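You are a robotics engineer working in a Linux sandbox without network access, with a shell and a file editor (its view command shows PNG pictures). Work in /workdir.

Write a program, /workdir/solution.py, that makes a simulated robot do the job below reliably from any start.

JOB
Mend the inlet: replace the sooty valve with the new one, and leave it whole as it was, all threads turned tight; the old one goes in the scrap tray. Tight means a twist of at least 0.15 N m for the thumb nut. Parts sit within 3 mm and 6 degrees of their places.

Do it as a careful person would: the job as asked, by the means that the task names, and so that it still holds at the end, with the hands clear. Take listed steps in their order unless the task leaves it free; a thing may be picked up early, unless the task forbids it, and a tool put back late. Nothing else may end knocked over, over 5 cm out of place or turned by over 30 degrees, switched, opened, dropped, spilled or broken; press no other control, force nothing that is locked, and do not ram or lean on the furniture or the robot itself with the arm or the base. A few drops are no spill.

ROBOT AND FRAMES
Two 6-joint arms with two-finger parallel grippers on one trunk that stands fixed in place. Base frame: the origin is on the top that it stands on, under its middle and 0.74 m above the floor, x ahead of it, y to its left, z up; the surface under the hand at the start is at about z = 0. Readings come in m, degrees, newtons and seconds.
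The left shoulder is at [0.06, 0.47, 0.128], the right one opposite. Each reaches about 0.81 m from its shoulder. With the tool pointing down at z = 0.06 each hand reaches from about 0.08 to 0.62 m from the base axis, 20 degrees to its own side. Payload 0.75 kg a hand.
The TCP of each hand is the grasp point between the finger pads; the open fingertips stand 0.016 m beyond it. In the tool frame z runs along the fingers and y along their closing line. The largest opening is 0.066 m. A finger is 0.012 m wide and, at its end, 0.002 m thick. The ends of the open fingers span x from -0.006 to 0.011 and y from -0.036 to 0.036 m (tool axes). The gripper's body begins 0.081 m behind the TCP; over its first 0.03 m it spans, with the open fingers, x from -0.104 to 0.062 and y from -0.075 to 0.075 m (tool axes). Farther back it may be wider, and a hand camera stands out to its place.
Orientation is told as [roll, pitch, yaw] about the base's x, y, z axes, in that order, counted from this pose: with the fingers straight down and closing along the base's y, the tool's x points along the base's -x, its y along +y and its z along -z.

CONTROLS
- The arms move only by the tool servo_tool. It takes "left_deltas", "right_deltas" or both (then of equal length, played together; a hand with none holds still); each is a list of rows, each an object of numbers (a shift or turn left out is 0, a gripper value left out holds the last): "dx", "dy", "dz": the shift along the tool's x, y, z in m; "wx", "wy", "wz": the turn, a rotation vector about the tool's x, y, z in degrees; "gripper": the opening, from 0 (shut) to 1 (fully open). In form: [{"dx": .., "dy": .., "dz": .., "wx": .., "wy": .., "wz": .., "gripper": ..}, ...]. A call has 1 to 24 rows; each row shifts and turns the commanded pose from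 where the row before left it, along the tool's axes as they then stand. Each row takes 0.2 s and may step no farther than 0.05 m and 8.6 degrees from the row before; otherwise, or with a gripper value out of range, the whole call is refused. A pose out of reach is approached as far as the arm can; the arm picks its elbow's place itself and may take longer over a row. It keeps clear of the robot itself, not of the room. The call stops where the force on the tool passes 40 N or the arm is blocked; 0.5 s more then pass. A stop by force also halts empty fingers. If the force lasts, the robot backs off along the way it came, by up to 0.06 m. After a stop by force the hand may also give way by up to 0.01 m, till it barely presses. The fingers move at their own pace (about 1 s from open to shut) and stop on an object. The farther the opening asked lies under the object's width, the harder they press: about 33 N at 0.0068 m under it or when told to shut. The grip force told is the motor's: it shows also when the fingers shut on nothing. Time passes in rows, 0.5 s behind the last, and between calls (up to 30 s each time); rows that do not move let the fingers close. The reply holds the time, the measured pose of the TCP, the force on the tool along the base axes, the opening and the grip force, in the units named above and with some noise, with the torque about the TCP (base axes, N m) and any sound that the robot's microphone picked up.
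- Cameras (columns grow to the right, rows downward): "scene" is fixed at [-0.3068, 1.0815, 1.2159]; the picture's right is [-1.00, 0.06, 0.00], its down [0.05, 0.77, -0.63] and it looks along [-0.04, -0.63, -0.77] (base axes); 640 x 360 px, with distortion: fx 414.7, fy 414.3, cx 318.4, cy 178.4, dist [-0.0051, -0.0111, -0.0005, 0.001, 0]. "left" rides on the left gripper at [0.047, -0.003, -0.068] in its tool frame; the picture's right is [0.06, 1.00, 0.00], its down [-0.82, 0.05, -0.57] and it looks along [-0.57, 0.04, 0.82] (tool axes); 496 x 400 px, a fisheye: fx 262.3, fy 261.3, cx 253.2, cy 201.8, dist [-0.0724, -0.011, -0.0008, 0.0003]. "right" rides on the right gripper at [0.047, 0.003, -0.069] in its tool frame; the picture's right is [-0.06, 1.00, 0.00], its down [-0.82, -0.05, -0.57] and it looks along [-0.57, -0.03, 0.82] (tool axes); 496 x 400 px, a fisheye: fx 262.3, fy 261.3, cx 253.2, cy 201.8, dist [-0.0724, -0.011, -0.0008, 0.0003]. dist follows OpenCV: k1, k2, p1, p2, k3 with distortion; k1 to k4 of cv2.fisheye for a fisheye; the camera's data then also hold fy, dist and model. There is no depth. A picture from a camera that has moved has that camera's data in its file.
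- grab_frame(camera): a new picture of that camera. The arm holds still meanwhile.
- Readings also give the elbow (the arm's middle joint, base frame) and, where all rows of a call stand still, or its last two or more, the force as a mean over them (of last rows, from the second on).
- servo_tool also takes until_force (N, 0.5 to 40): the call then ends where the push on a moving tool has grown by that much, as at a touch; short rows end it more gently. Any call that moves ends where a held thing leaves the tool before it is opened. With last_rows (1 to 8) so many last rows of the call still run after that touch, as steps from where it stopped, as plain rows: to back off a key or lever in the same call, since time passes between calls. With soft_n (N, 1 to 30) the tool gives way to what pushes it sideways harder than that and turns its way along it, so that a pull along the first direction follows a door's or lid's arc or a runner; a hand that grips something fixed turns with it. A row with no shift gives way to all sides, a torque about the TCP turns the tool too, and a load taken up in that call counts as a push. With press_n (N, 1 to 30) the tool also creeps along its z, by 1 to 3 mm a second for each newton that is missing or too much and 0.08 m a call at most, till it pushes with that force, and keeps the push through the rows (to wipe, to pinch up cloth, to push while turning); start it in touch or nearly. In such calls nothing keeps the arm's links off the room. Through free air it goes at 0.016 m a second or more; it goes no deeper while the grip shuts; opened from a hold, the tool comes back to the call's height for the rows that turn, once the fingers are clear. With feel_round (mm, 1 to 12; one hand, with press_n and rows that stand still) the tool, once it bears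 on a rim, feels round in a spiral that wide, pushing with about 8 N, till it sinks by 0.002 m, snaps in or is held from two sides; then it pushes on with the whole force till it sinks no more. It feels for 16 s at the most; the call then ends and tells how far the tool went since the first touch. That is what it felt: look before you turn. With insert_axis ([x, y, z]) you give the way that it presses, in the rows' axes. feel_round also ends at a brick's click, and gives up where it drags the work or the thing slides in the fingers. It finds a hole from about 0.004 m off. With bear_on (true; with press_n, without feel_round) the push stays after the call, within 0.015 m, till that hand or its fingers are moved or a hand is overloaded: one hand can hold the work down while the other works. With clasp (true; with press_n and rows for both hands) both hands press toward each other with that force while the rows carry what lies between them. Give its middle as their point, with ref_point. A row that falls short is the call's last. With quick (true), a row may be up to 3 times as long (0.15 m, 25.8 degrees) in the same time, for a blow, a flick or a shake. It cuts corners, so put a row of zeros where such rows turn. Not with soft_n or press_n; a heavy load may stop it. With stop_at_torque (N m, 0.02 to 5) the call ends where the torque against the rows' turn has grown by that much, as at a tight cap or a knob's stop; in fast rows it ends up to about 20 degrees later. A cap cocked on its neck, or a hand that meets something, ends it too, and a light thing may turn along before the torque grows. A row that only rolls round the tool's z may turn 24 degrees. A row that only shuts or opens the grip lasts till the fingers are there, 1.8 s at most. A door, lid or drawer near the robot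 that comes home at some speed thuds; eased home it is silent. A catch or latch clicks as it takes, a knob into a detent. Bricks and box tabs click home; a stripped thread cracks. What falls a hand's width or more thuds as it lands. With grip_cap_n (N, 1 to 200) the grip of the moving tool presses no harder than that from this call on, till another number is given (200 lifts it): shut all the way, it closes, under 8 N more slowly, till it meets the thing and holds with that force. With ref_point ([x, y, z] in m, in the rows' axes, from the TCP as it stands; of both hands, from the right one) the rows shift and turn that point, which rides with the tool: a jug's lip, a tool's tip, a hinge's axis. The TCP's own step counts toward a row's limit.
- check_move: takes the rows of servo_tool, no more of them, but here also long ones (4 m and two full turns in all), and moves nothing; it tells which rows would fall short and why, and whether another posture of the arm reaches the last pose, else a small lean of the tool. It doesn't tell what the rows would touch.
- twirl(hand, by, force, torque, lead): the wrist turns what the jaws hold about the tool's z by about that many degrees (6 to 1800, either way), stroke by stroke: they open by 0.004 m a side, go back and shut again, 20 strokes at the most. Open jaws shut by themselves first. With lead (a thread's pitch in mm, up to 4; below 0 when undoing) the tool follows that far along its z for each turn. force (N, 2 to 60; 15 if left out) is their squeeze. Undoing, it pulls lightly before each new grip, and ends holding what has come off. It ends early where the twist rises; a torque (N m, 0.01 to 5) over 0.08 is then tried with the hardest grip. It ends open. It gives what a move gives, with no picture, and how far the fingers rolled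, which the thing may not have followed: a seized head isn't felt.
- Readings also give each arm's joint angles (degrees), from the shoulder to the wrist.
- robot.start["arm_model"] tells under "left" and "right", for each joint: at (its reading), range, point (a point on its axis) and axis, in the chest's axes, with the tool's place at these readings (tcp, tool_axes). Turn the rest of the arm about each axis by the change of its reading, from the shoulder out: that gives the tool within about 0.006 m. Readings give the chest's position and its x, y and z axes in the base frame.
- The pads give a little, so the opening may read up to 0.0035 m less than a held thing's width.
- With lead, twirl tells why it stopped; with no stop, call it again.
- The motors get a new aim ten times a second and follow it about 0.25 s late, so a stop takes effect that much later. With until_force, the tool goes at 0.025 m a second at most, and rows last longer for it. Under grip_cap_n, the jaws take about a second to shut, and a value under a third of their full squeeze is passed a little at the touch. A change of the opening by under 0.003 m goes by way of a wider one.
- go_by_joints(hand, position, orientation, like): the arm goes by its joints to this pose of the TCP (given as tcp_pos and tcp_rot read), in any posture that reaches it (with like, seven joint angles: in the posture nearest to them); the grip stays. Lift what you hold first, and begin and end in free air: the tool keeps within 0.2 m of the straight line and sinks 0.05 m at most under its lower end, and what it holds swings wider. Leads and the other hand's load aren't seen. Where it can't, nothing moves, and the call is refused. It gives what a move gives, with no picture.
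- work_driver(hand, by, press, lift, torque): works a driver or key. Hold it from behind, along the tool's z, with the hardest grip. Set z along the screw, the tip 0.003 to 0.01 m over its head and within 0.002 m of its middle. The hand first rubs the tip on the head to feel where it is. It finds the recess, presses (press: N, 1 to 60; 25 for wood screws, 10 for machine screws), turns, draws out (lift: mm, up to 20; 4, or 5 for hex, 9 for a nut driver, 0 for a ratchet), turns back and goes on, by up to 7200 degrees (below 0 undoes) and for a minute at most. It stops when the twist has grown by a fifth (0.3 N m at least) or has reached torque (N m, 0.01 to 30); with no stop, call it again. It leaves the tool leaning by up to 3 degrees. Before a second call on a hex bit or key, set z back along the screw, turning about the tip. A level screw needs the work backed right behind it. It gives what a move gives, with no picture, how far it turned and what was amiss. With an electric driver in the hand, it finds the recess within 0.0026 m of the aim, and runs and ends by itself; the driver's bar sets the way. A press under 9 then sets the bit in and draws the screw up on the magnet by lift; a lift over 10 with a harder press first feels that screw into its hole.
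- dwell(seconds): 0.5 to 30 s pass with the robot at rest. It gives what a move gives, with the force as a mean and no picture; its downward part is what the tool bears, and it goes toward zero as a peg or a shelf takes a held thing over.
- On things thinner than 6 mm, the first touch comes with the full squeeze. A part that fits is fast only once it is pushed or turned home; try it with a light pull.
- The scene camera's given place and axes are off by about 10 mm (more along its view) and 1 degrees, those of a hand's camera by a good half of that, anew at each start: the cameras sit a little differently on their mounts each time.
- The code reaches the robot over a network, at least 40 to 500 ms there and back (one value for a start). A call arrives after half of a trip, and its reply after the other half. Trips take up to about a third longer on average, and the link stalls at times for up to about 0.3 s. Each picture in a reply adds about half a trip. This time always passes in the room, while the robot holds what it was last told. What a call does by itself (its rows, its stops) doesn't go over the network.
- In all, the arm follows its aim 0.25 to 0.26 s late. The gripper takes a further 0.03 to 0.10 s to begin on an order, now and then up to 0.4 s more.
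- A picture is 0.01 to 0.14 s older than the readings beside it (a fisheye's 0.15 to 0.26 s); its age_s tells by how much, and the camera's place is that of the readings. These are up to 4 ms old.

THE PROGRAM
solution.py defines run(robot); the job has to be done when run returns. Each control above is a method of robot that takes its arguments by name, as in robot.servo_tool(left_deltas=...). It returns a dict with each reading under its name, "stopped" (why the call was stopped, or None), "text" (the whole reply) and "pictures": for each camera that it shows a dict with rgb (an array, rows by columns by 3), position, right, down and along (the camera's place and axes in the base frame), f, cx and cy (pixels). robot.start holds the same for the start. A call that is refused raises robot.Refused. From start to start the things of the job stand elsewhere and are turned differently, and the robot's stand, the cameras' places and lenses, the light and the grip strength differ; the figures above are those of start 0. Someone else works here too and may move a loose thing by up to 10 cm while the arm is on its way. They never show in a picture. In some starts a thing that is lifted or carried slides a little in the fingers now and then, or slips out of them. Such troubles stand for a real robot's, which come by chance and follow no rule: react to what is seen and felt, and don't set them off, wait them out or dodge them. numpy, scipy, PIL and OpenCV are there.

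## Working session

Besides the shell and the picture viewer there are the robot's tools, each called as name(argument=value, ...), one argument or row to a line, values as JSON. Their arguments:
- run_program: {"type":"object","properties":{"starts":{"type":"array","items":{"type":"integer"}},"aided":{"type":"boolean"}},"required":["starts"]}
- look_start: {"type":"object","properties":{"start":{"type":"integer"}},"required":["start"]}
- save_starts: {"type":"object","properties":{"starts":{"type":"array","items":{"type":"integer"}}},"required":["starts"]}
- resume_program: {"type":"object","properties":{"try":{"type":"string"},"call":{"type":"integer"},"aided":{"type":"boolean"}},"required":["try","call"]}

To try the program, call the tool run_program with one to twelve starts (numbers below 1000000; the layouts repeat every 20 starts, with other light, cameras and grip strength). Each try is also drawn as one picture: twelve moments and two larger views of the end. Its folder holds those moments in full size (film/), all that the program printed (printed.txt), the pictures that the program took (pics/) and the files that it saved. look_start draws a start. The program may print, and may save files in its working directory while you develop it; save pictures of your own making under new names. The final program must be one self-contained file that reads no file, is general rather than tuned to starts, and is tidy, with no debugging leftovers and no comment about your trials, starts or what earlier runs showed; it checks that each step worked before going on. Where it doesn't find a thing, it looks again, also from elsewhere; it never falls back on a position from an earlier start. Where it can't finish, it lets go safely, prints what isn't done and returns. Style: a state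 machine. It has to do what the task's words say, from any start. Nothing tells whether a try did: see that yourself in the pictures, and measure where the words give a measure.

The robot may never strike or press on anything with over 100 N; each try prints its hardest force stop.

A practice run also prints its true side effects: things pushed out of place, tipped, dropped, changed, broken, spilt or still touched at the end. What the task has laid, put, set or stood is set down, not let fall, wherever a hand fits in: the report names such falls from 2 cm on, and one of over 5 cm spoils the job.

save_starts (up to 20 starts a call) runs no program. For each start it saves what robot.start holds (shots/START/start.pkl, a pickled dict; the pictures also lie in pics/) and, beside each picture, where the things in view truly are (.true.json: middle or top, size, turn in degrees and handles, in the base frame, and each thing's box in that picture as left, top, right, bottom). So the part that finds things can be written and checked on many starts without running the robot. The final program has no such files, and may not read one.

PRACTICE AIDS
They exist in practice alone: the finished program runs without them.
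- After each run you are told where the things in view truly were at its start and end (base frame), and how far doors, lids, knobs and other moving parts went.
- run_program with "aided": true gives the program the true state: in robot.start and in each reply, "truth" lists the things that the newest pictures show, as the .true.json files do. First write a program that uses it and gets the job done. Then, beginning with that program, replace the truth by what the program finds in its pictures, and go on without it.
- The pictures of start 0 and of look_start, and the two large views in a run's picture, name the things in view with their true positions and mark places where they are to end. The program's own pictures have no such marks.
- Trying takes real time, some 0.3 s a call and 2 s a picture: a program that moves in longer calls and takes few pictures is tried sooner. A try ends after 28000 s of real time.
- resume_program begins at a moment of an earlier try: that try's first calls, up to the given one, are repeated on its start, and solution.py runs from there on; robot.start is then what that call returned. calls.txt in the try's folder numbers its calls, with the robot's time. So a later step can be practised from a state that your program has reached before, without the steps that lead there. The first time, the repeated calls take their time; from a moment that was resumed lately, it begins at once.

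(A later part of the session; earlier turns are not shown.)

View /workdir/tmp/h0.png

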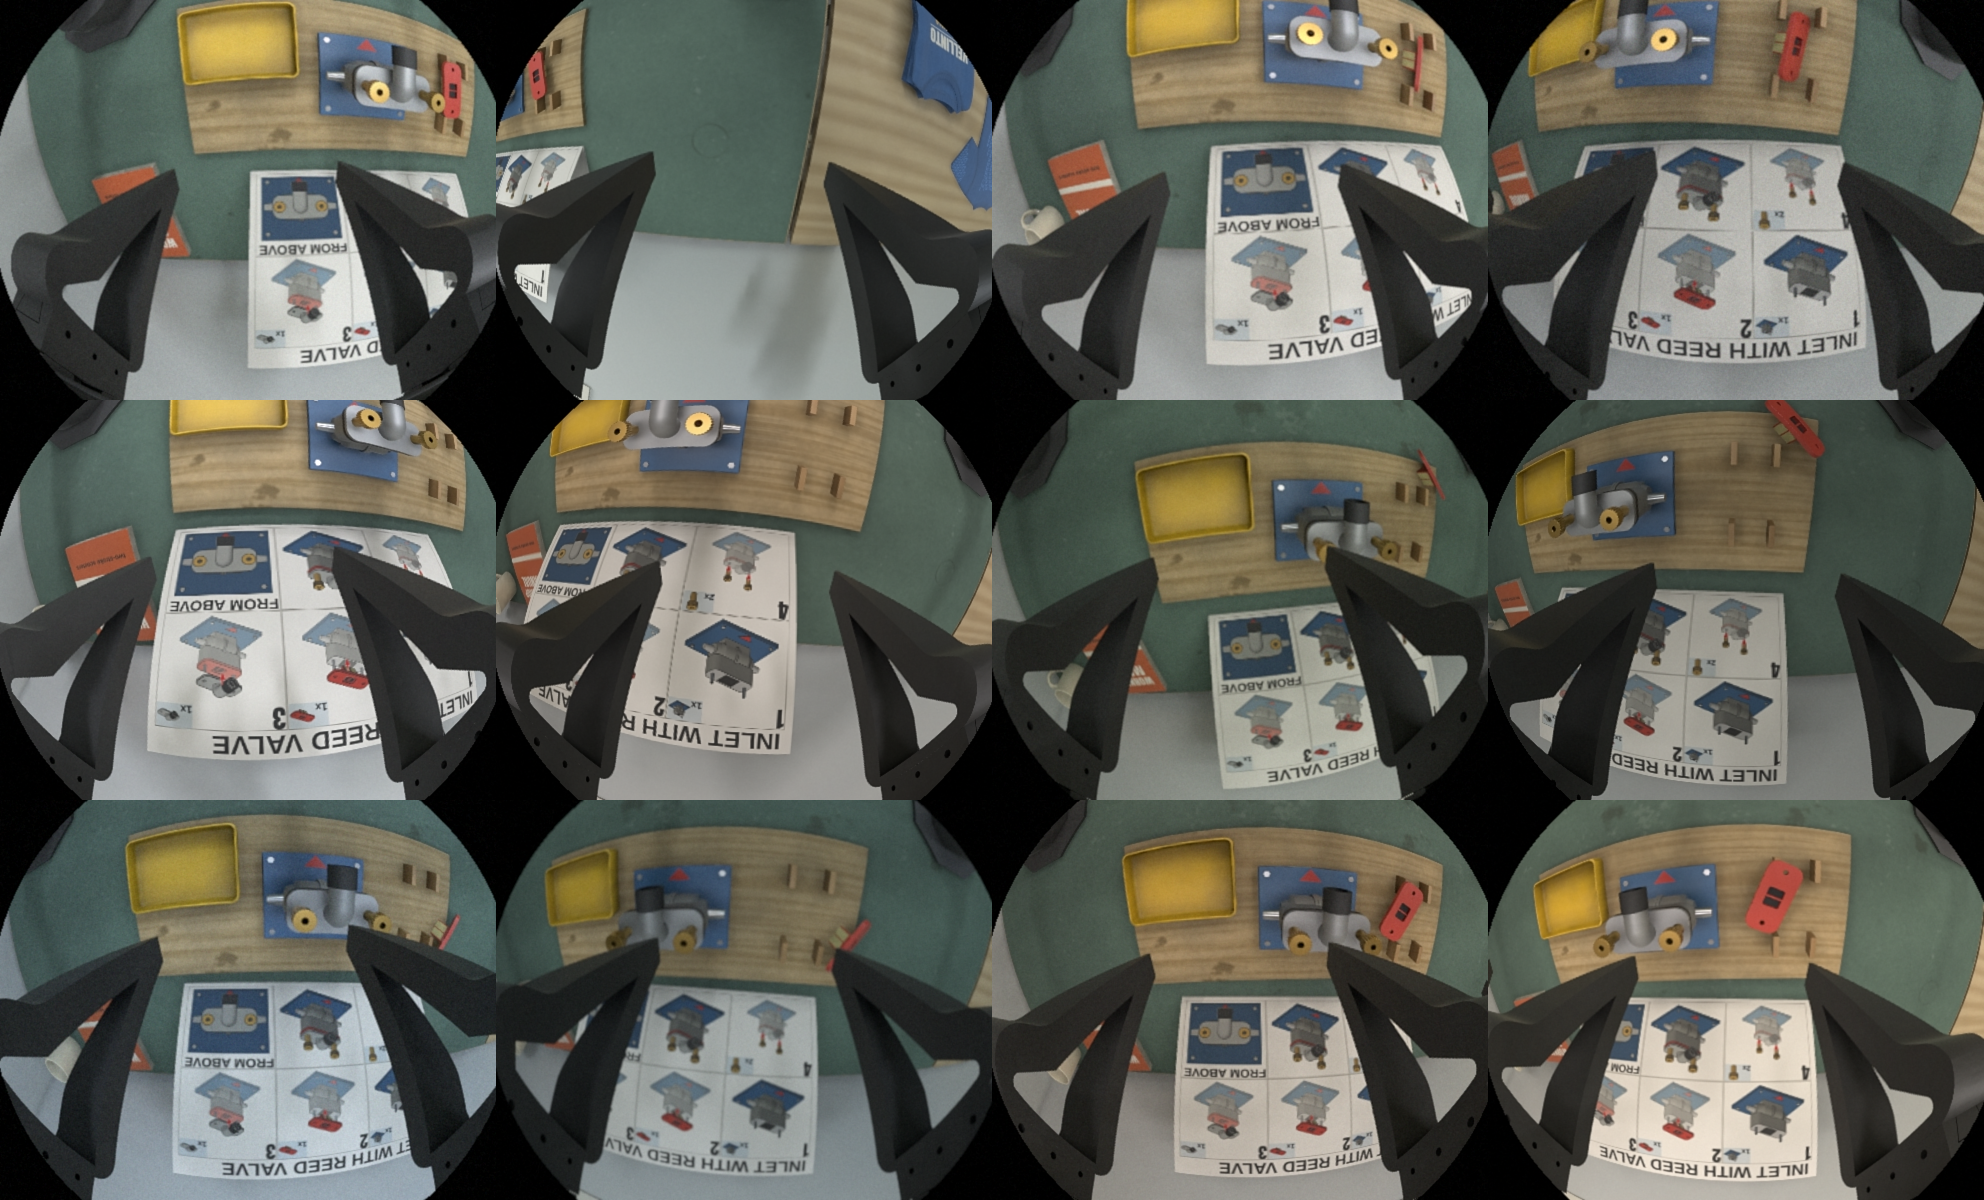

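```bash
cd /workdir; mkdir -p dev; cat > dev/base0.py <<'EOF'
import numpy as np, pickle, time
from scipy.spatial.transform import Rotation as Rot
R0=np.diag([-1.,1,-1])
def rmat(rpy): return Rot.from_euler('xyz',rpy,degrees=True).as_matrix()@R0
def rpy(R): return Rot.from_matrix(R@R0).as_euler('xyz',degrees=True)
class Rig:
    def __init__(s,robot):
        s.r=robot; s.last=robot.start; s.cmd={h:s.pose(h) for h in ('left','right')}
    def pose(s,h): return np.array(s.last[h+'_tcp_pos']),rmat(s.last[h+'_tcp_rot'])
    def call(s,name,**k):
        o=getattr(s.r,name)(**k)
        if 'time' in o and 'left_tcp_pos' in o: s.last=o
        return o
    def rows(s,h,p,R,step=0.04,ang=8,grip=None,frm=None):
        p0,Ra=frm if frm is not None else s.cmd[h]
        rv=Rot.from_matrix(Ra.T@R).as_rotvec()
        n=max(1,int(np.ceil(max(np.linalg.norm(p-p0)/step,np.degrees(np.linalg.norm(rv))/ang))))
        out=[]
        for i in range(n):
            Ri=Ra@Rot.from_rotvec(rv*i/n).as_matrix()
            d=Ri.T@(p-p0)/n; w=np.degrees(rv)/n
            r=dict(dx=d[0],dy=d[1],dz=d[2],wx=w[0],wy=w[1],wz=w[2])
            if grip is not None: r['gripper']=grip
            out.append({k:float(v) for k,v in r.items()})
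        return out
    def go(s,h,p,R,**k):
        p=np.array(p,float)
        rows=s.rows(h,p,R,frm=s.pose(h),**k)
        for i in range(0,len(rows),24):
            o=s.call('servo_tool',**{h+'_deltas':rows[i:i+24]})
        q,Q=s.pose(h)
        print('go',h,p.round(4),rpy(R).round(1),'->',q,rpy(Q).round(1),o['stopped'],o[h+'_force'],o['time'],list(o.get('pictures',{})))
        return o
EOF
cat dev/base0.py > solution.py; cat >> solution.py <<'EOF'
def run(robot):
    g=Rig(robot)
    h='right'
    o=g.go(h,[0.27,-0.08,0.25],rmat([0,0,0])); print(o['text']); print(o.keys())
    o=g.call('servo_tool',right_deltas=[{}]); print(o['text'])
    o=g.call('servo_tool',right_deltas=[{}]); print(o['text'])
    o=g.call('grab_frame',camera='right'); print(o['text'],o.keys())
    for p,a in [([0.33,-0.15,0.22],[0,-20,0]),([0.33,-0.04,0.22],[0,-20,0]),([0.33,0.06,0.22],[0,-20,0]),([0.33,0.06,0.16],[0,-20,0]),([0.3,0.06,0.22],[0,0,0]),([0.26,-0.08,0.2],[0,0,0]),([0.26,-0.118,0.175],[0,0,0]),([0.26,-0.08,0.2],[0,0,0]),
       ([0.19,-0.08,0.2],[0,0,0]),([0.18,-0.08,0.14],[0,-25,0]),([0.19,-0.08,0.2],[0,0,0]),([0.26,-0.17,0.2],[0,0,60]),([0.26,-0.16,0.13],[0,-25,90]),([0.26,-0.17,0.2],[0,0,90]),([0.26,-0.08,0.22],[0,0,0]),([0.25,0.078,0.22],[0,0,0]),([0.25,0.078,0.1],[0,0,0]),([0.25,0.078,0.1],[0,0,45]),([0.25,0.078,0.1],[0,0,90]),([0.25,0.078,0.22],[0,0,90])]:
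        g.go(h,p,rmat(a))
        o=g.call('grab_frame',camera='right')
EOF
```

```text
(no output)
```

run_program(
  starts=[0],
  aided=true,
)

```text
start 0: the program ran to its end; ended at 33 s after 44 calls; force stops 0; side effects: none; picture: runs/002_start0/film.png
truly, at the start (base frame, m): new valve middle [0.248, 0.078, 0.03], turned -173.0 degrees; inlet manifold middle [0.245, -0.08, 0.13], turned -90.0 degrees; thumb nut middle [0.26, -0.042, 0.135], turned -90.0 degrees; thumb nut middle [0.26, -0.118, 0.135], turned -90.0 degrees; sooty valve middle [0.26, -0.08, 0.094], turned -90.0 degrees; scrap tray top [0.21, -0.255, 0.016], turned -90.0 degrees; scrap tray middle [0.21, -0.255, 0.027], turned -90.0 degrees; inlet housing middle [0.26, -0.08, 0.07], turned -90.0 degrees; reed valve board middle [0.26, -0.08, 0.021], turned -90.0 degrees; reed valve leaflet middle [0.517, -0.046, 0.133], turned -91.0 degrees; workshop manual middle [0.505, -0.48, 0.009], turned -84.0 degrees
truly, at the end (base frame, m): new valve middle [0.248, 0.078, 0.03], turned -173.0 degrees; inlet manifold middle [0.245, -0.08, 0.13], turned -90.0 degrees; thumb nut middle [0.26, -0.042, 0.135], turned -90.0 degrees; sooty valve middle [0.26, -0.08, 0.094], turned -90.0 degrees; scrap tray top [0.21, -0.255, 0.016], turned -90.0 degrees; inlet housing middle [0.26, -0.08, 0.07], turned -90.0 degrees; reed valve board middle [0.26, -0.08, 0.021], turned -90.0 degrees; reed valve leaflet middle [0.517, -0.046, 0.133], turned -91.0 degrees; scrap tray middle [0.21, -0.255, 0.027], turned -90.0 degrees
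chest axes: [[1.0, 0.0, 0.0], [0.0, 1.0, 0.0], [0.0, 0.0, 1.0]]
taken dict_keys(['stopped', 'text', 'taken', 'truth', 'pictures'])
go right [ 0.33 -0.15  0.22] [  0. -20.   0.] -> [ 0.3305 -0.1469  0.2144] [ -0.5 -19.3   0.1] None [2.8, 4.4, 2.1] 4.2 []
go right [ 0.33 -0.04  0.22] [  0. -20.   0.] -> [ 0.3285 -0.0443  0.226 ] [  0.5 -20.5   0.2] None [-2.8, -4.9, -2.0] 5.4 []
go right [0.33 0.06 0.22] [  0. -20.   0.] -> [0.3328 0.0264 0.2221] [  0.1 -20.6  -0.3] None [-0.4, -4.0, 0.0] 6.8 []
go right [0.33 0.06 0.16] [  0. -20.   0.] -> [0.3309 0.0473 0.1807] [  0.1 -20.2  -0.1] None [-0.6, -4.4, -1.0] 7.9 []
go right [0.3  0.06 0.22] [0. 0. 0.] -> [0.3304 0.0484 0.1815] [  0.3 -20.   -0.2] None [-0.5, -2.4, 0.0] 8.7 []
go right [ 0.26 -0.08  0.2 ] [0. 0. 0.] -> [ 0.2603 -0.079   0.194 ] [-0.9  0.1 -0. ] None [2.2, 5.3, 1.0] 10.4 []
go right [ 0.26  -0.118  0.175] [0. 0. 0.] -> [ 0.2597 -0.1184  0.1757] [-0.1  0.5 -0. ] None [1.7, 4.1, 0.7] 11.4 []
go right [ 0.26 -0.08  0.2 ] [0. 0. 0.] -> [ 0.2583 -0.0841  0.2043] [ 1.1 -0.1  0. ] None [-1.7, -4.6, -2.9] 12.5 []
go right [ 0.19 -0.08  0.2 ] [0. 0. 0.] -> [ 0.1903 -0.0762  0.1943] [-0.9  0.   0.5] None [1.9, 6.0, 1.3] 13.5 []
go right [ 0.18 -0.08  0.14] [  0. -25.   0.] -> [ 0.1797 -0.08    0.1435] [  0.4 -25.   -0.8] None [0.5, 4.1, 0.6] 15.0 []
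go right [ 0.19 -0.08  0.2 ] [0. 0. 0.] -> [ 0.1898 -0.083   0.2033] [ 0.5 -0.8  0.4] None [-0.9, -3.9, -1.9] 16.5 []
go right [ 0.26 -0.17  0.2 ] [ 0.  0. 60.] -> [ 0.2614 -0.1687  0.1946] [ 0.5  1.3 59.6] None [2.1, 3.4, 1.0] 18.8 []
go right [ 0.26 -0.16  0.13] [ -0. -25.  90.] -> [ 0.2596 -0.1589  0.1312] [ -0.2 -25.3  90.7] None [2.6, 3.0, 0.2] 20.4 []
go right [ 0.26 -0.17  0.2 ] [ 0.  0. 90.] -> [ 0.2588 -0.1724  0.2032] [-0.3 -1.  89.4] None [-1.6, -2.2, -1.8] 21.8 []
go right [ 0.26 -0.08  0.22] [0. 0. 0.] -> [ 0.2604 -0.0803  0.2185] [-0.5 -0.2  0.2] None [-2.7, -4.7, -2.5] 24.9 []
go right [0.25  0.078 0.22 ] [0. 0. 0.] -> [0.2542 0.0227 0.218 ] [-0.6  0.  -0.1] None [-1.2, -3.9, -1.7] 26.3 []
go right [0.25  0.078 0.1  ] [0. 0. 0.] -> [0.2494 0.0782 0.1002] [-0.3  0.1  0.4] None [-0.7, -2.3, 1.8] 27.8 []
go right [0.25  0.078 0.1  ] [ 0.  0. 45.] -> [0.2492 0.079  0.0922] [-0.1  0.4 44.5] None [0.1, 0.7, -1.5] 29.6 []
go right [0.25  0.078 0.1  ] [ 0.  0. 90.] -> [0.2504 0.0779 0.106 ] [-0.3 -0.4 90.2] None [-0.8, -3.4, -0.1] 31.6 []
go right [0.25  0.078 0.22 ] [ 0.  0. 90.] -> [0.2495 0.0762 0.1152] [-0.3 -0.5 90.3] None [0.5, -1.4, 0.6] 32.7 []
```

```bash
cd /workdir; ls runs/002_start0 runs/002_start0/*/ | head -120; head -c 5000 runs/002_start0/printed.txt; head -20 runs/002_start0/calls.txt | cut -c1-300
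```

```text
runs/002_start0:
calls.txt
film
film.png
pics
printed.txt
solution.py

runs/002_start0/film/:
00_0s.png
01_5s.png
02_5s.png
03_11s.png
04_11s.png
05_16s.png
06_16s.png
07_22s.png
08_22s.png
09_28s.png
10_28s.png
11_33s.png

runs/002_start0/pics/:
000_left.json
000_left.png
000_right.json
000_right.png
000_scene.json
000_scene.png
004_right.json
004_right.png
006_right.json
006_right.png
009_right.json
009_right.png
011_right.json
011_right.png
013_right.json
013_right.png
015_right.json
015_right.png
017_right.json
017_right.png
020_right.json
020_right.png
022_right.json
022_right.png
024_right.json
024_right.png
026_right.json
026_right.png
029_right.json
029_right.png
031_right.json
031_right.png
033_right.json
033_right.png
036_right.json
036_right.png
038_right.json
038_right.png
040_right.json
040_right.png
043_right.json
043_right.png
045_right.json
045_right.png
047_right.json
047_right.png
049_right.json
049_right.png
go right [ 0.27 -0.08  0.25] [0. 0. 0.] -> [ 0.2682 -0.0809  0.2495] [-0.2  0.2  0.2] None [-2.5, -4.5, -2.3] 1.4 []
time: 1.4
left_tcp_pos: [0.3005, 0.47, 0.3247]
left_tcp_rot: [0.1, 0.7, -0.3]
left_force: [-0.7, -1.4, -1.4]
left_moment: [-0.02, -0.06, -0.01]
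left_grip_width: 0.0661
left_grasp_force: 0.0
left_joint angles: [0.1, -19.1, 0.0, 91.0, -0.1, 108.9, -0.2]
left_elbow: [0.018, 0.4698, 0.4312]
right_tcp_pos: [0.2682, -0.0809, 0.2495]
right_tcp_rot: [-0.2, 0.2, 0.2]
right_force: [-2.5, -4.5, -2.3]
right_moment: [0.03, 0.02, 0.0]
right_grip_width: 0.0661
right_grasp_force: 0.1
right_joint angles: [61.8, 17.6, 0.0, 62.2, 0.1, 100.5, 61.6]
right_elbow: [0.13, -0.34, 0.396]
right joints allow a turn about the tool's z of: [110.0, -230.0]
chest position: [-0.0, -0.0001, 0.128]
chest axes: [[1.0, 0.0, 0.0], [0.0, 1.0, 0.0], [0.0, 0.0, 1.0]]
dict_keys(['stopped', 'text', 'time', 'left_tcp_pos', 'left_tcp_rot', 'left_force', 'left_moment', 'left_grip_width', 'left_grasp_force', 'left_joint angles', 'left_elbow', 'right_tcp_pos', 'right_tcp_rot', 'right_force', 'right_moment', 'right_grip_width', 'right_grasp_force', 'right_joint angles', 'right_elbow', "right joints allow a turn about the tool's z of", 'chest position', 'chest axes', 'truth', 'pictures'])
time: 2.2
left_tcp_pos: [0.3005, 0.47, 0.3247]
left_tcp_rot: [0.1, 0.7, -0.3]
left_force: [-1.5, 0.7, -0.6]
left_mean force: [-1.01, -0.04, -0.56]
left_moment: [-0.02, -0.07, 0.02]
left_grip_width: 0.0661
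left_grasp_force: 0.1
left_joint angles: [0.1, -19.1, 0.0, 91.0, -0.1, 108.9, -0.2]
left_elbow: [0.018, 0.4698, 0.4312]
right_tcp_pos: [0.2688, -0.0801, 0.25]
right_tcp_rot: [-0.1, 0.1, 0.1]
right_force: [-2.1, -4.0, -2.8]
right_mean force: [-1.89, -3.86, -1.88]
right_moment: [0.01, 0.07, -0.02]
right_grip_width: 0.0661
right_grasp_force: 0.0
right_joint angles: [61.8, 17.7, 0.0, 61.9, 0.1, 100.6, 61.7]
right_elbow: [0.13, -0.34, 0.396]
right joints allow a turn about the tool's z of: [110.0, -230.0]
chest position: [-0.0, -0.0001, 0.128]
chest axes: [[1.0, 0.0, 0.0], [0.0, 1.0, 0.0], [0.0, 0.0, 1.0]]
time: 2.9
left_tcp_pos: [0.3005, 0.47, 0.3247]
left_tcp_rot: [0.1, 0.7, -0.3]
left_force: [-1.1, -0.2, -1.2]
left_mean force: [-1.04, -0.2, -0.65]
left_moment: [-0.01, -0.09, 0.01]
left_grip_width: 0.0661
left_grasp_force: 0.0
left_joint angles: [0.1, -19.1, 0.0, 91.0, -0.1, 108.9, -0.2]
left_elbow: [0.018, 0.4698, 0.4312]
right_tcp_pos: [0.2688, -0.08, 0.25]
right_tcp_rot: [-0.1, 0.1, 0.1]
right_force: [-2.0, -3.9, -1.5]
right_mean force: [-2.16, -3.99, -1.59]
right_moment: [0.0, 0.03, 0.04]
right_grip_width: 0.0661
right_grasp_force: 0.0
right_joint angles: [61.8, 17.7, 0.0, 61.9, 0.1, 100.5, 61.7]
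right_elbow: [0.13, -0.34, 0.396]
right joints allow a turn about the tool's z of: [110.0, -230.0]
chest position: [-0.0, -0.0001, 0.128]
chest axes: [[1.0, 0.0, 0.0], [0.0, 1.0, 0.0], [0.0, 0.0, 1.0]]
taken dict_keys(['stopped', 'text', 'taken', 'truth', 'pictures'])
go right [ 0.33 -0.15  0.22] [  0. -20.   0.] -> [ 0.3305 -0.1469  0.2144] [ -0.5 -19.3   0.1] None [2.8, 4.4, 2.1] 4.2 []
go right [ 0.33 -0.04  0.22] [  0. -20.   0.] -> [ 0.3285 -0.0443  0.226 ] [  0.5 -20.5   0.2] None [-2.8, -4.9, -2.0] 5.4 []
go right [0.33 0.06 0.22] [  0. -20.   0.] -> [0.3328 0.0264 0.2221] [  0.1 -20.6  -0.3] None [-0.4, -4.0, 0.0] 6.8 []
go right [0.33 0.06 0.16] [  0. -20.   0.] -> [0.3309 0.0473 0.1807] [  0.1 -20.2  -0.1] None [-0.6, -4.4, -1.0] 7.9 []
go right [0.3  0.06 0.22] [0. 0. 0.] -> [0.3304 0.0484 0.1815] [  0.3 -20.   -0.2] None [-0.5, -2.4, 0.0] 8.7 []
go right [ 0.26 -0.08  0.2 ] [0. 0. 0.] -> [ 0.2603 -0.079   0.194 ] [-0.9  0.1 -0. ] None [2.2, 5.3, 1.0] 10.4 []
go right [ 0.26  -0.118  0.175] [0. 0. 0.] -> [ 0.2597 -0.1184  0.1757] [-0.1  0.5 -0. ] None [1.7, 4.1, 0.7] 11.4 []
go right [ 0.26 -0.08  0.2 ] [0. 0. 0.] -> [ 0.2583 -0.0841  0.2043] [ 1.1 -0.1  0. ] None [-1.7, -4.6, -2.9] 12.5 []
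go right [ 0.19 -0.08  0.2 ] [0. 0. 0.] -> [ 0.1903 -0.0762  0.1943] [-0.9  0.   0.5] None [1.9, 6.0, 1.3] 13.5 []
go right [ 0.18 -0.08  0.14] [  0. -25.   0.] -> [ 0.1797 -0.08    0.1435] [  0.4 -25.   -0.8] None [0.5, 4.1, 0.6] 15.0 []
go right [ 0.19 -0.08  0.2 ] [0. 0. 0.] -> [ 0.1898 -0.083   0.2033] [ 0.5 -0.8  0.4] None [-0.9, -3.9, -1.9] 16.5 []
go right [ 0.26 -0.17  0.2 ] [ 0.  0. 60.] -> [ 0.2614 -0.1687  0.1946] [ 0.5  1.3 59.6] None [2.1, 3.4, 1.0] 18.8 []
go right [ 0.26 -0.16  0.13] [ -0. -25.  90.] -> [ 0.2596 -0.1589  0.1312] [ -0.2 -25.3  90.7] None [2.6, 3.0, 0.2] 20.4 []
go right [ 0.26 -0.17  0.2 ] [ 0.  0. 90.] -> [ 0.2588 -0.1724  0.2032] [-0.3 -1.  89.4] None [-1.6, -2.2, -1.8] 21.8 []
go right [ 0.26 -0.08  0.22] [0. 0. 0.] -> [ 0.2604 -0.0803  0.2185] [-0.5 -0.2  0.2] None [-2.7, -4.7, -2.5] 24.9 []
go right [0.25  0.078 0.22 ] [0. 0. 0.] -> [0.2542 0.0227 0.218 ] [-0.6  0.  -0.1] None [-1.2, -3.9, -1.7] 26.3 []
go right [0.25  0.078 0.1  ] [0. 0. 0.] -> [0.2494 0.0782 0.1002] [-0.3  0.1  0.4] None [-0.7, -2.3, 1.8] 27.8 []
go right [0.25 1 1.4 s servo_tool
2 2.2 s servo_tool
3 2.9 s servo_tool
4 3.0 s grab_frame
5 4.2 s servo_tool
6 4.2 s grab_frame
7 5.4 s servo_tool
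8 5.5 s grab_frame
9 6.8 s servo_tool
10 6.9 s grab_frame
11 7.9 s servo_tool
12 7.9 s grab_frame
13 8.7 s servo_tool
14 8.8 s grab_frame
15 10.4 s servo_tool
16 10.4 s grab_frame
17 11.4 s servo_tool
18 11.5 s grab_frame
19 12.5 s servo_tool
20 12.5 s grab_frame
```

View /workdir/runs/002_start0/film.png

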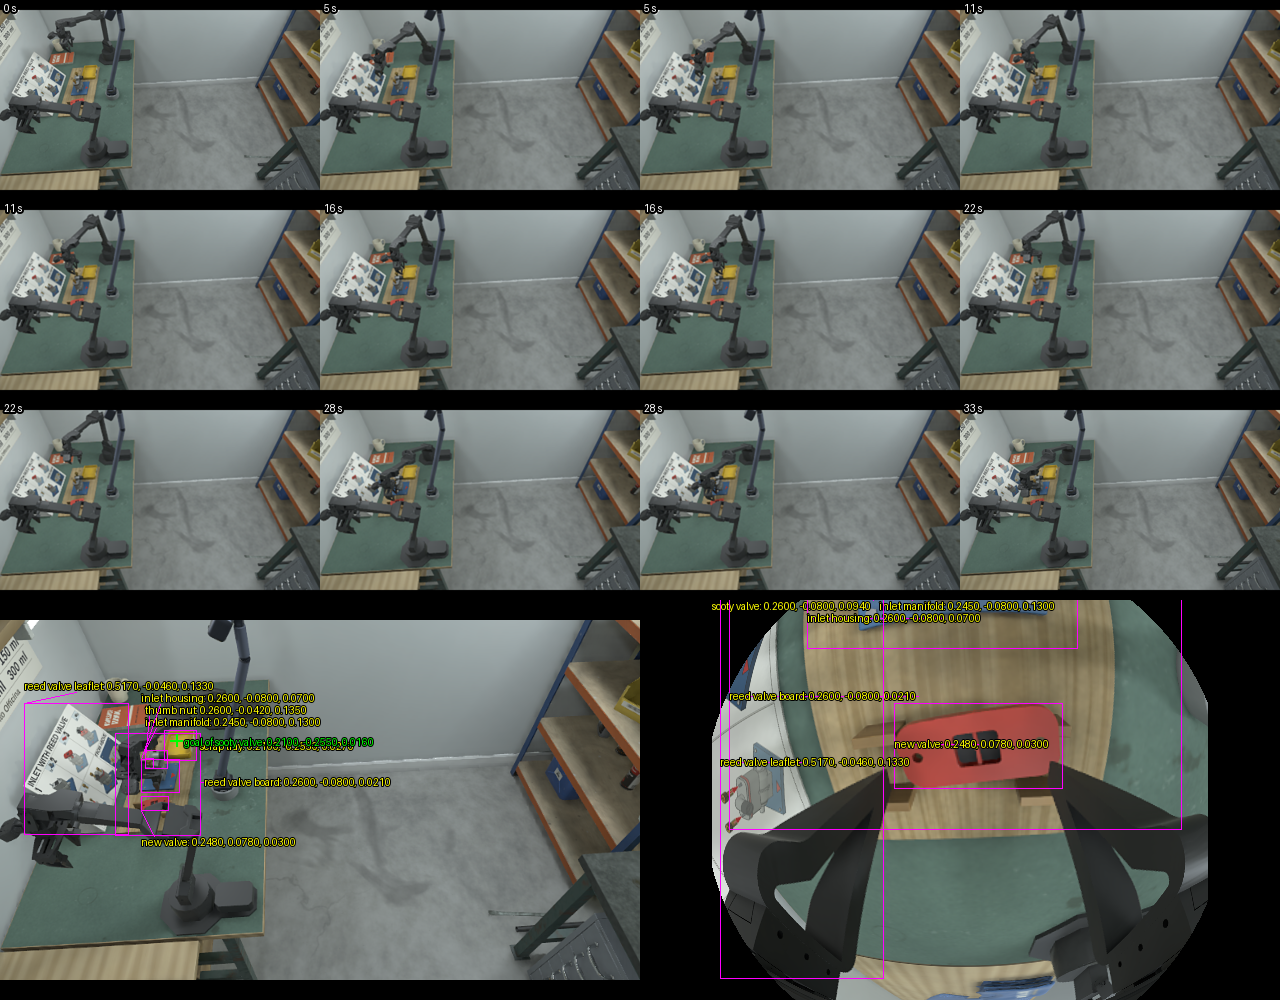

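```bash
cd /workdir; cat > dev/mont.py <<'EOF'
import sys,cv2,numpy as np,glob,os
def mont(files,out,cols=4,scale=1.0,rot=False,crop=None):
    ims=[]
    for f in files:
        im=cv2.imread(f) if isinstance(f,str) else f
        if crop: im=im[crop[1]:crop[3],crop[0]:crop[2]]
        if rot: im=im[::-1,::-1].copy()
        if scale!=1: im=cv2.resize(im,None,fx=scale,fy=scale,interpolation=cv2.INTER_CUBIC if scale>1 else cv2.INTER_AREA)
        else: im=im.copy()
        if isinstance(f,str): cv2.putText(im,os.path.basename(f)[:-4],(3,14),0,0.5,(0,255,255),1)
        ims.append(im)
    H=max(i.shape[0] for i in ims);W=max(i.shape[1] for i in ims)
    rows=-(-len(ims)//cols)
    o=np.zeros((rows*H,min(cols,len(ims))*W,3),np.uint8)
    for k,i in enumerate(ims): o[k//cols*H:k//cols*H+i.shape[0],k%cols*W:k%cols*W+i.shape[1]]=i
    cv2.imwrite(out,o)
if __name__=='__main__':
    import argparse
    a=argparse.ArgumentParser();a.add_argument('dir');a.add_argument('ids',nargs='*');a.add_argument('-c',type=int,default=4);a.add_argument('-s',type=float,default=1);a.add_argument('-r',action='store_true');a.add_argument('-o',default='tmp/m.png');a.add_argument('-k',type=int,nargs=4)
    a=a.parse_args()
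    d=sorted(glob.glob('runs/%s*'%a.dir))[0] if not os.path.isdir(a.dir) else a.dir
    allf=sorted(glob.glob(d+'/pics/*.png'),key=lambda f:(int(os.path.basename(f).split('_')[0]),f))
    fs=[]
    for i in a.ids:
        lo,hi=(i.split('-')+[i])[:2]
        fs+=[f for f in allf if int(lo)<=int(os.path.basename(f).split('_')[0])<=int(hi)]
    mont(fs or allf,a.o,a.c,a.s,a.r,a.k)
EOF
python3 dev/mont.py 002 6 9 11 13 -c 2 -s 1.8 -r; python3 dev/mont.py 002 17 20 26 33 -c 2 -s 1.8 -r -o tmp/m2.png
```

```text
(no output)
```

View /workdir/tmp/m.png

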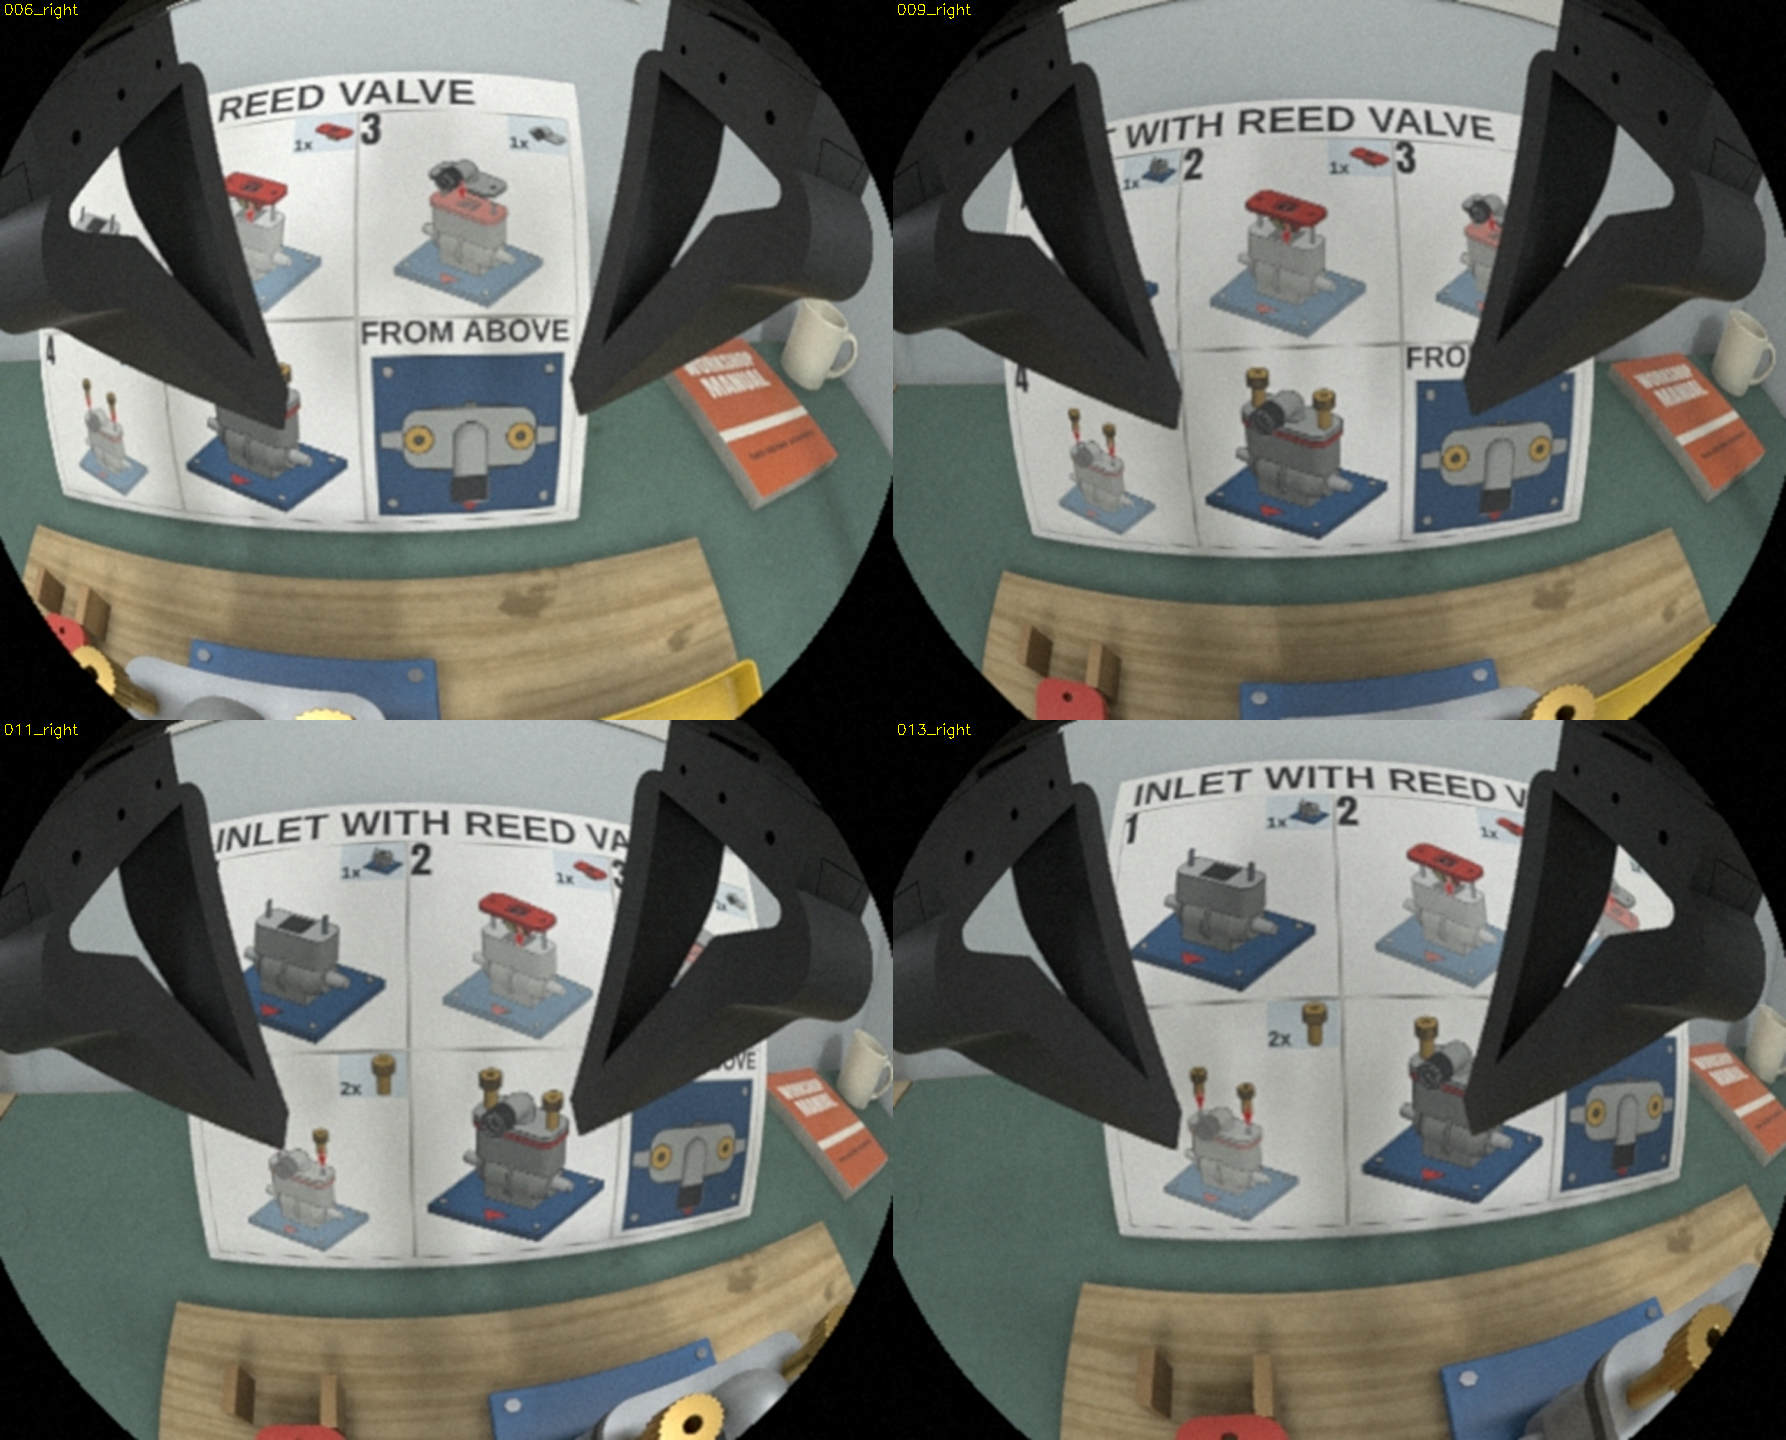

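View /workdir/tmp/m2.png

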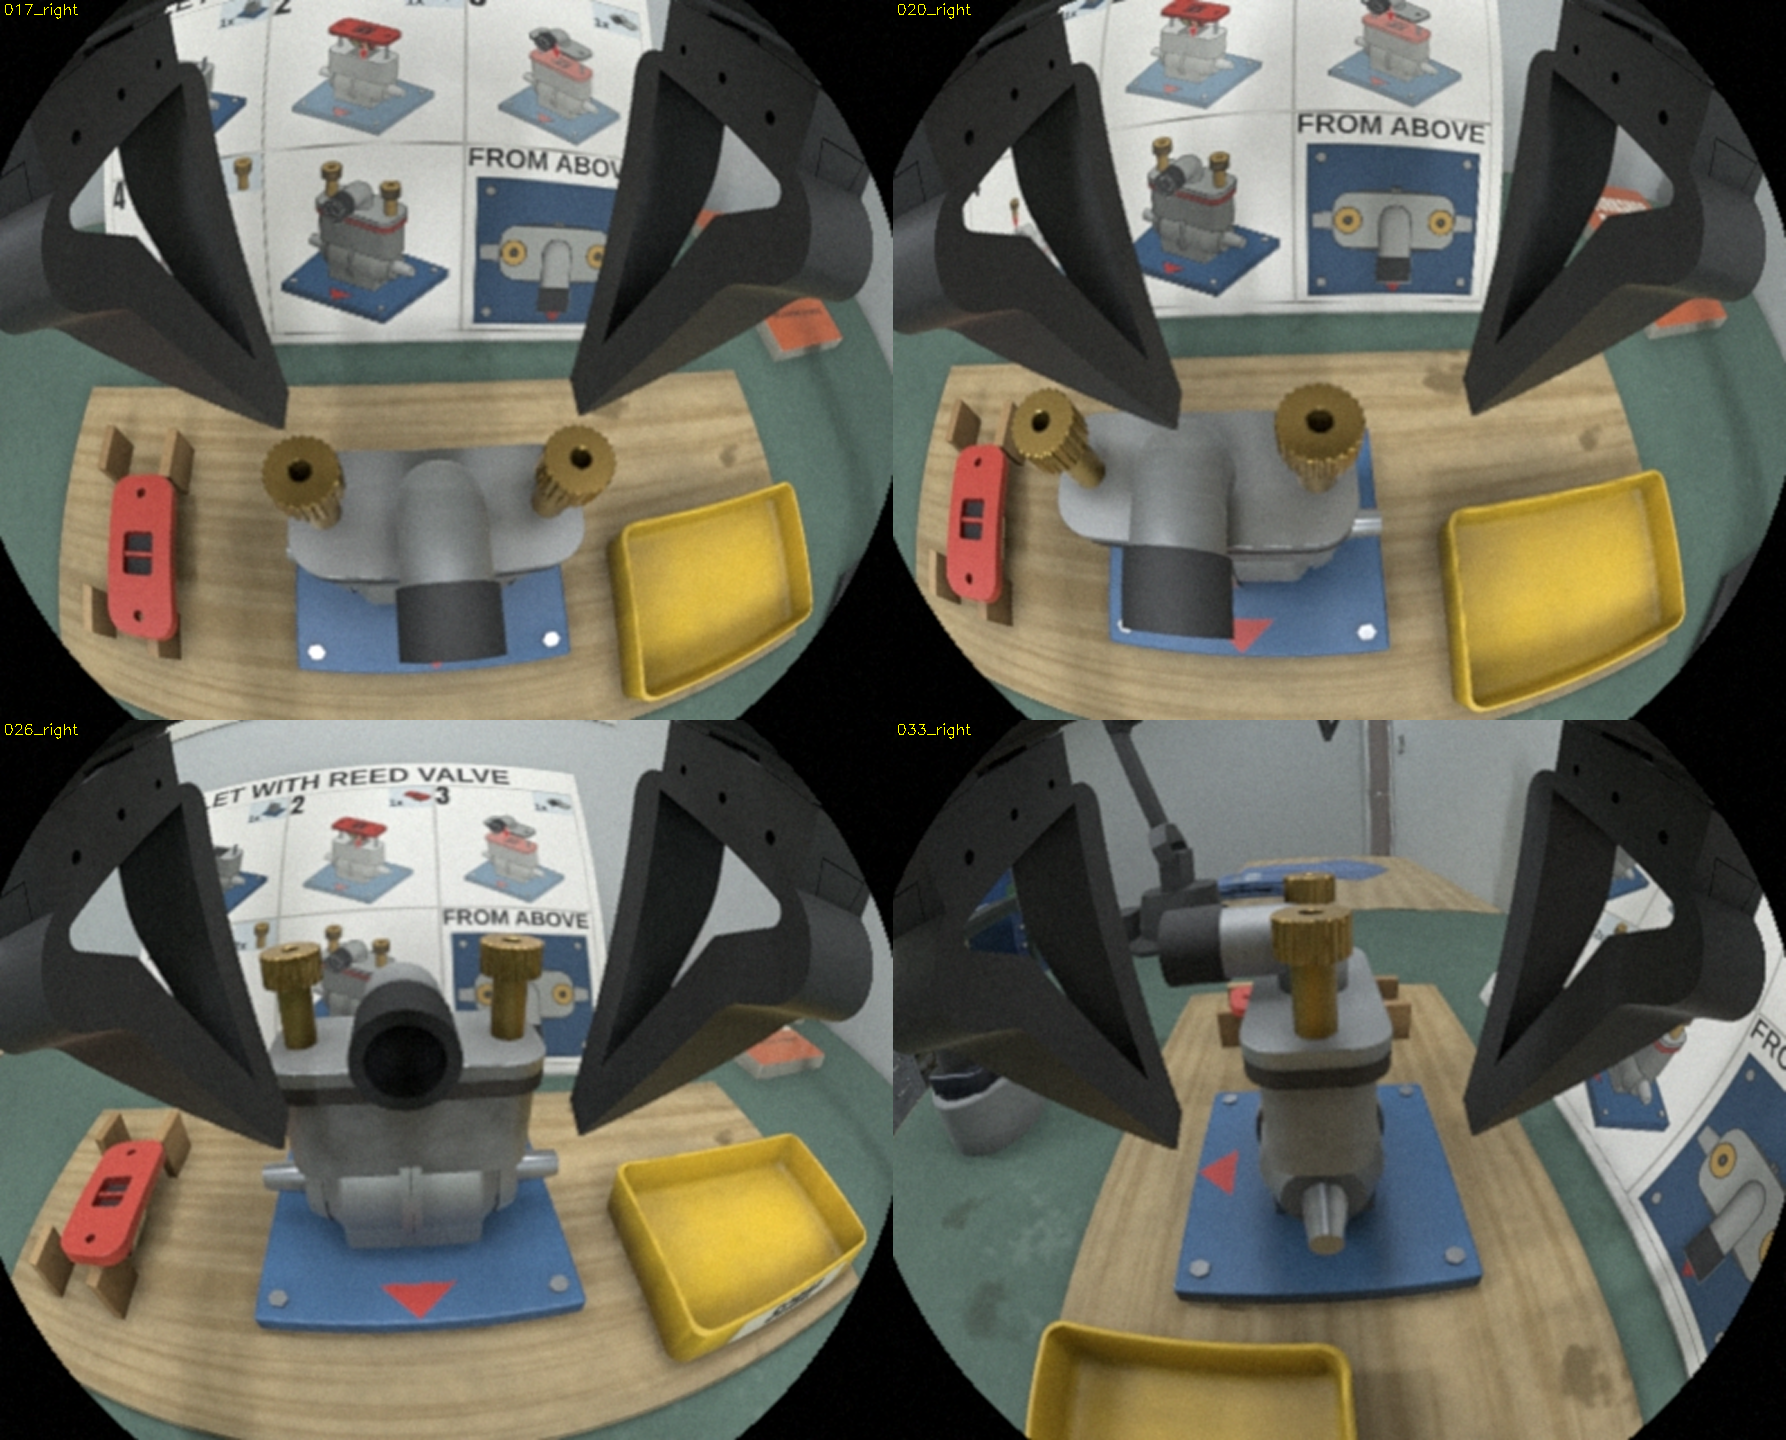

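```bash
cd /workdir; python3 dev/mont.py 002 43 45 -c 2 -s 1.9 -r;  python3 - <<'EOF'
import sys; sys.path.insert(0,'dev')
from mont import *
import json,pickle
ims=[]
for s in range(20):
    d=pickle.load(open(f'shots/{s}/start.pkl','rb'))
    best=None
    for c in ('left','right','scene'):
        for t in json.load(open(f'shots/{s}/pics/000_{c}.true.json'))['things']:
            if t['name']=='new valve':
                b=t['box']; im=d['pictures'][c]['rgb'][:,:,::-1]
                cx,cy=(b[0]+b[2])//2,(b[1]+b[3])//2
                if best is None and 10<cy and 10<cx<im.shape[1]-10:
                    r=60 if c!='scene' else 30
                    cr=cv2.getRectSubPix(np.ascontiguousarray(im),(2*r,2*r),(cx,cy))
                    cr=cv2.resize(cr,(360,360),interpolation=cv2.INTER_CUBIC)
                    cv2.putText(cr,f"{s} {c} {t['tilt']} {t['yaw']} {t['foot_top_z']}",(3,14),0,0.5,(0,255,255),1)
                    best=cr
    ims.append(best if best is not None else np.zeros((360,360,3),np.uint8))
mont(ims,'tmp/m2.png',5)
EOF
```

```text
Traceback (most recent call last):
  File "<stdin>", line 11, in <module>
KeyError: 'box'
```

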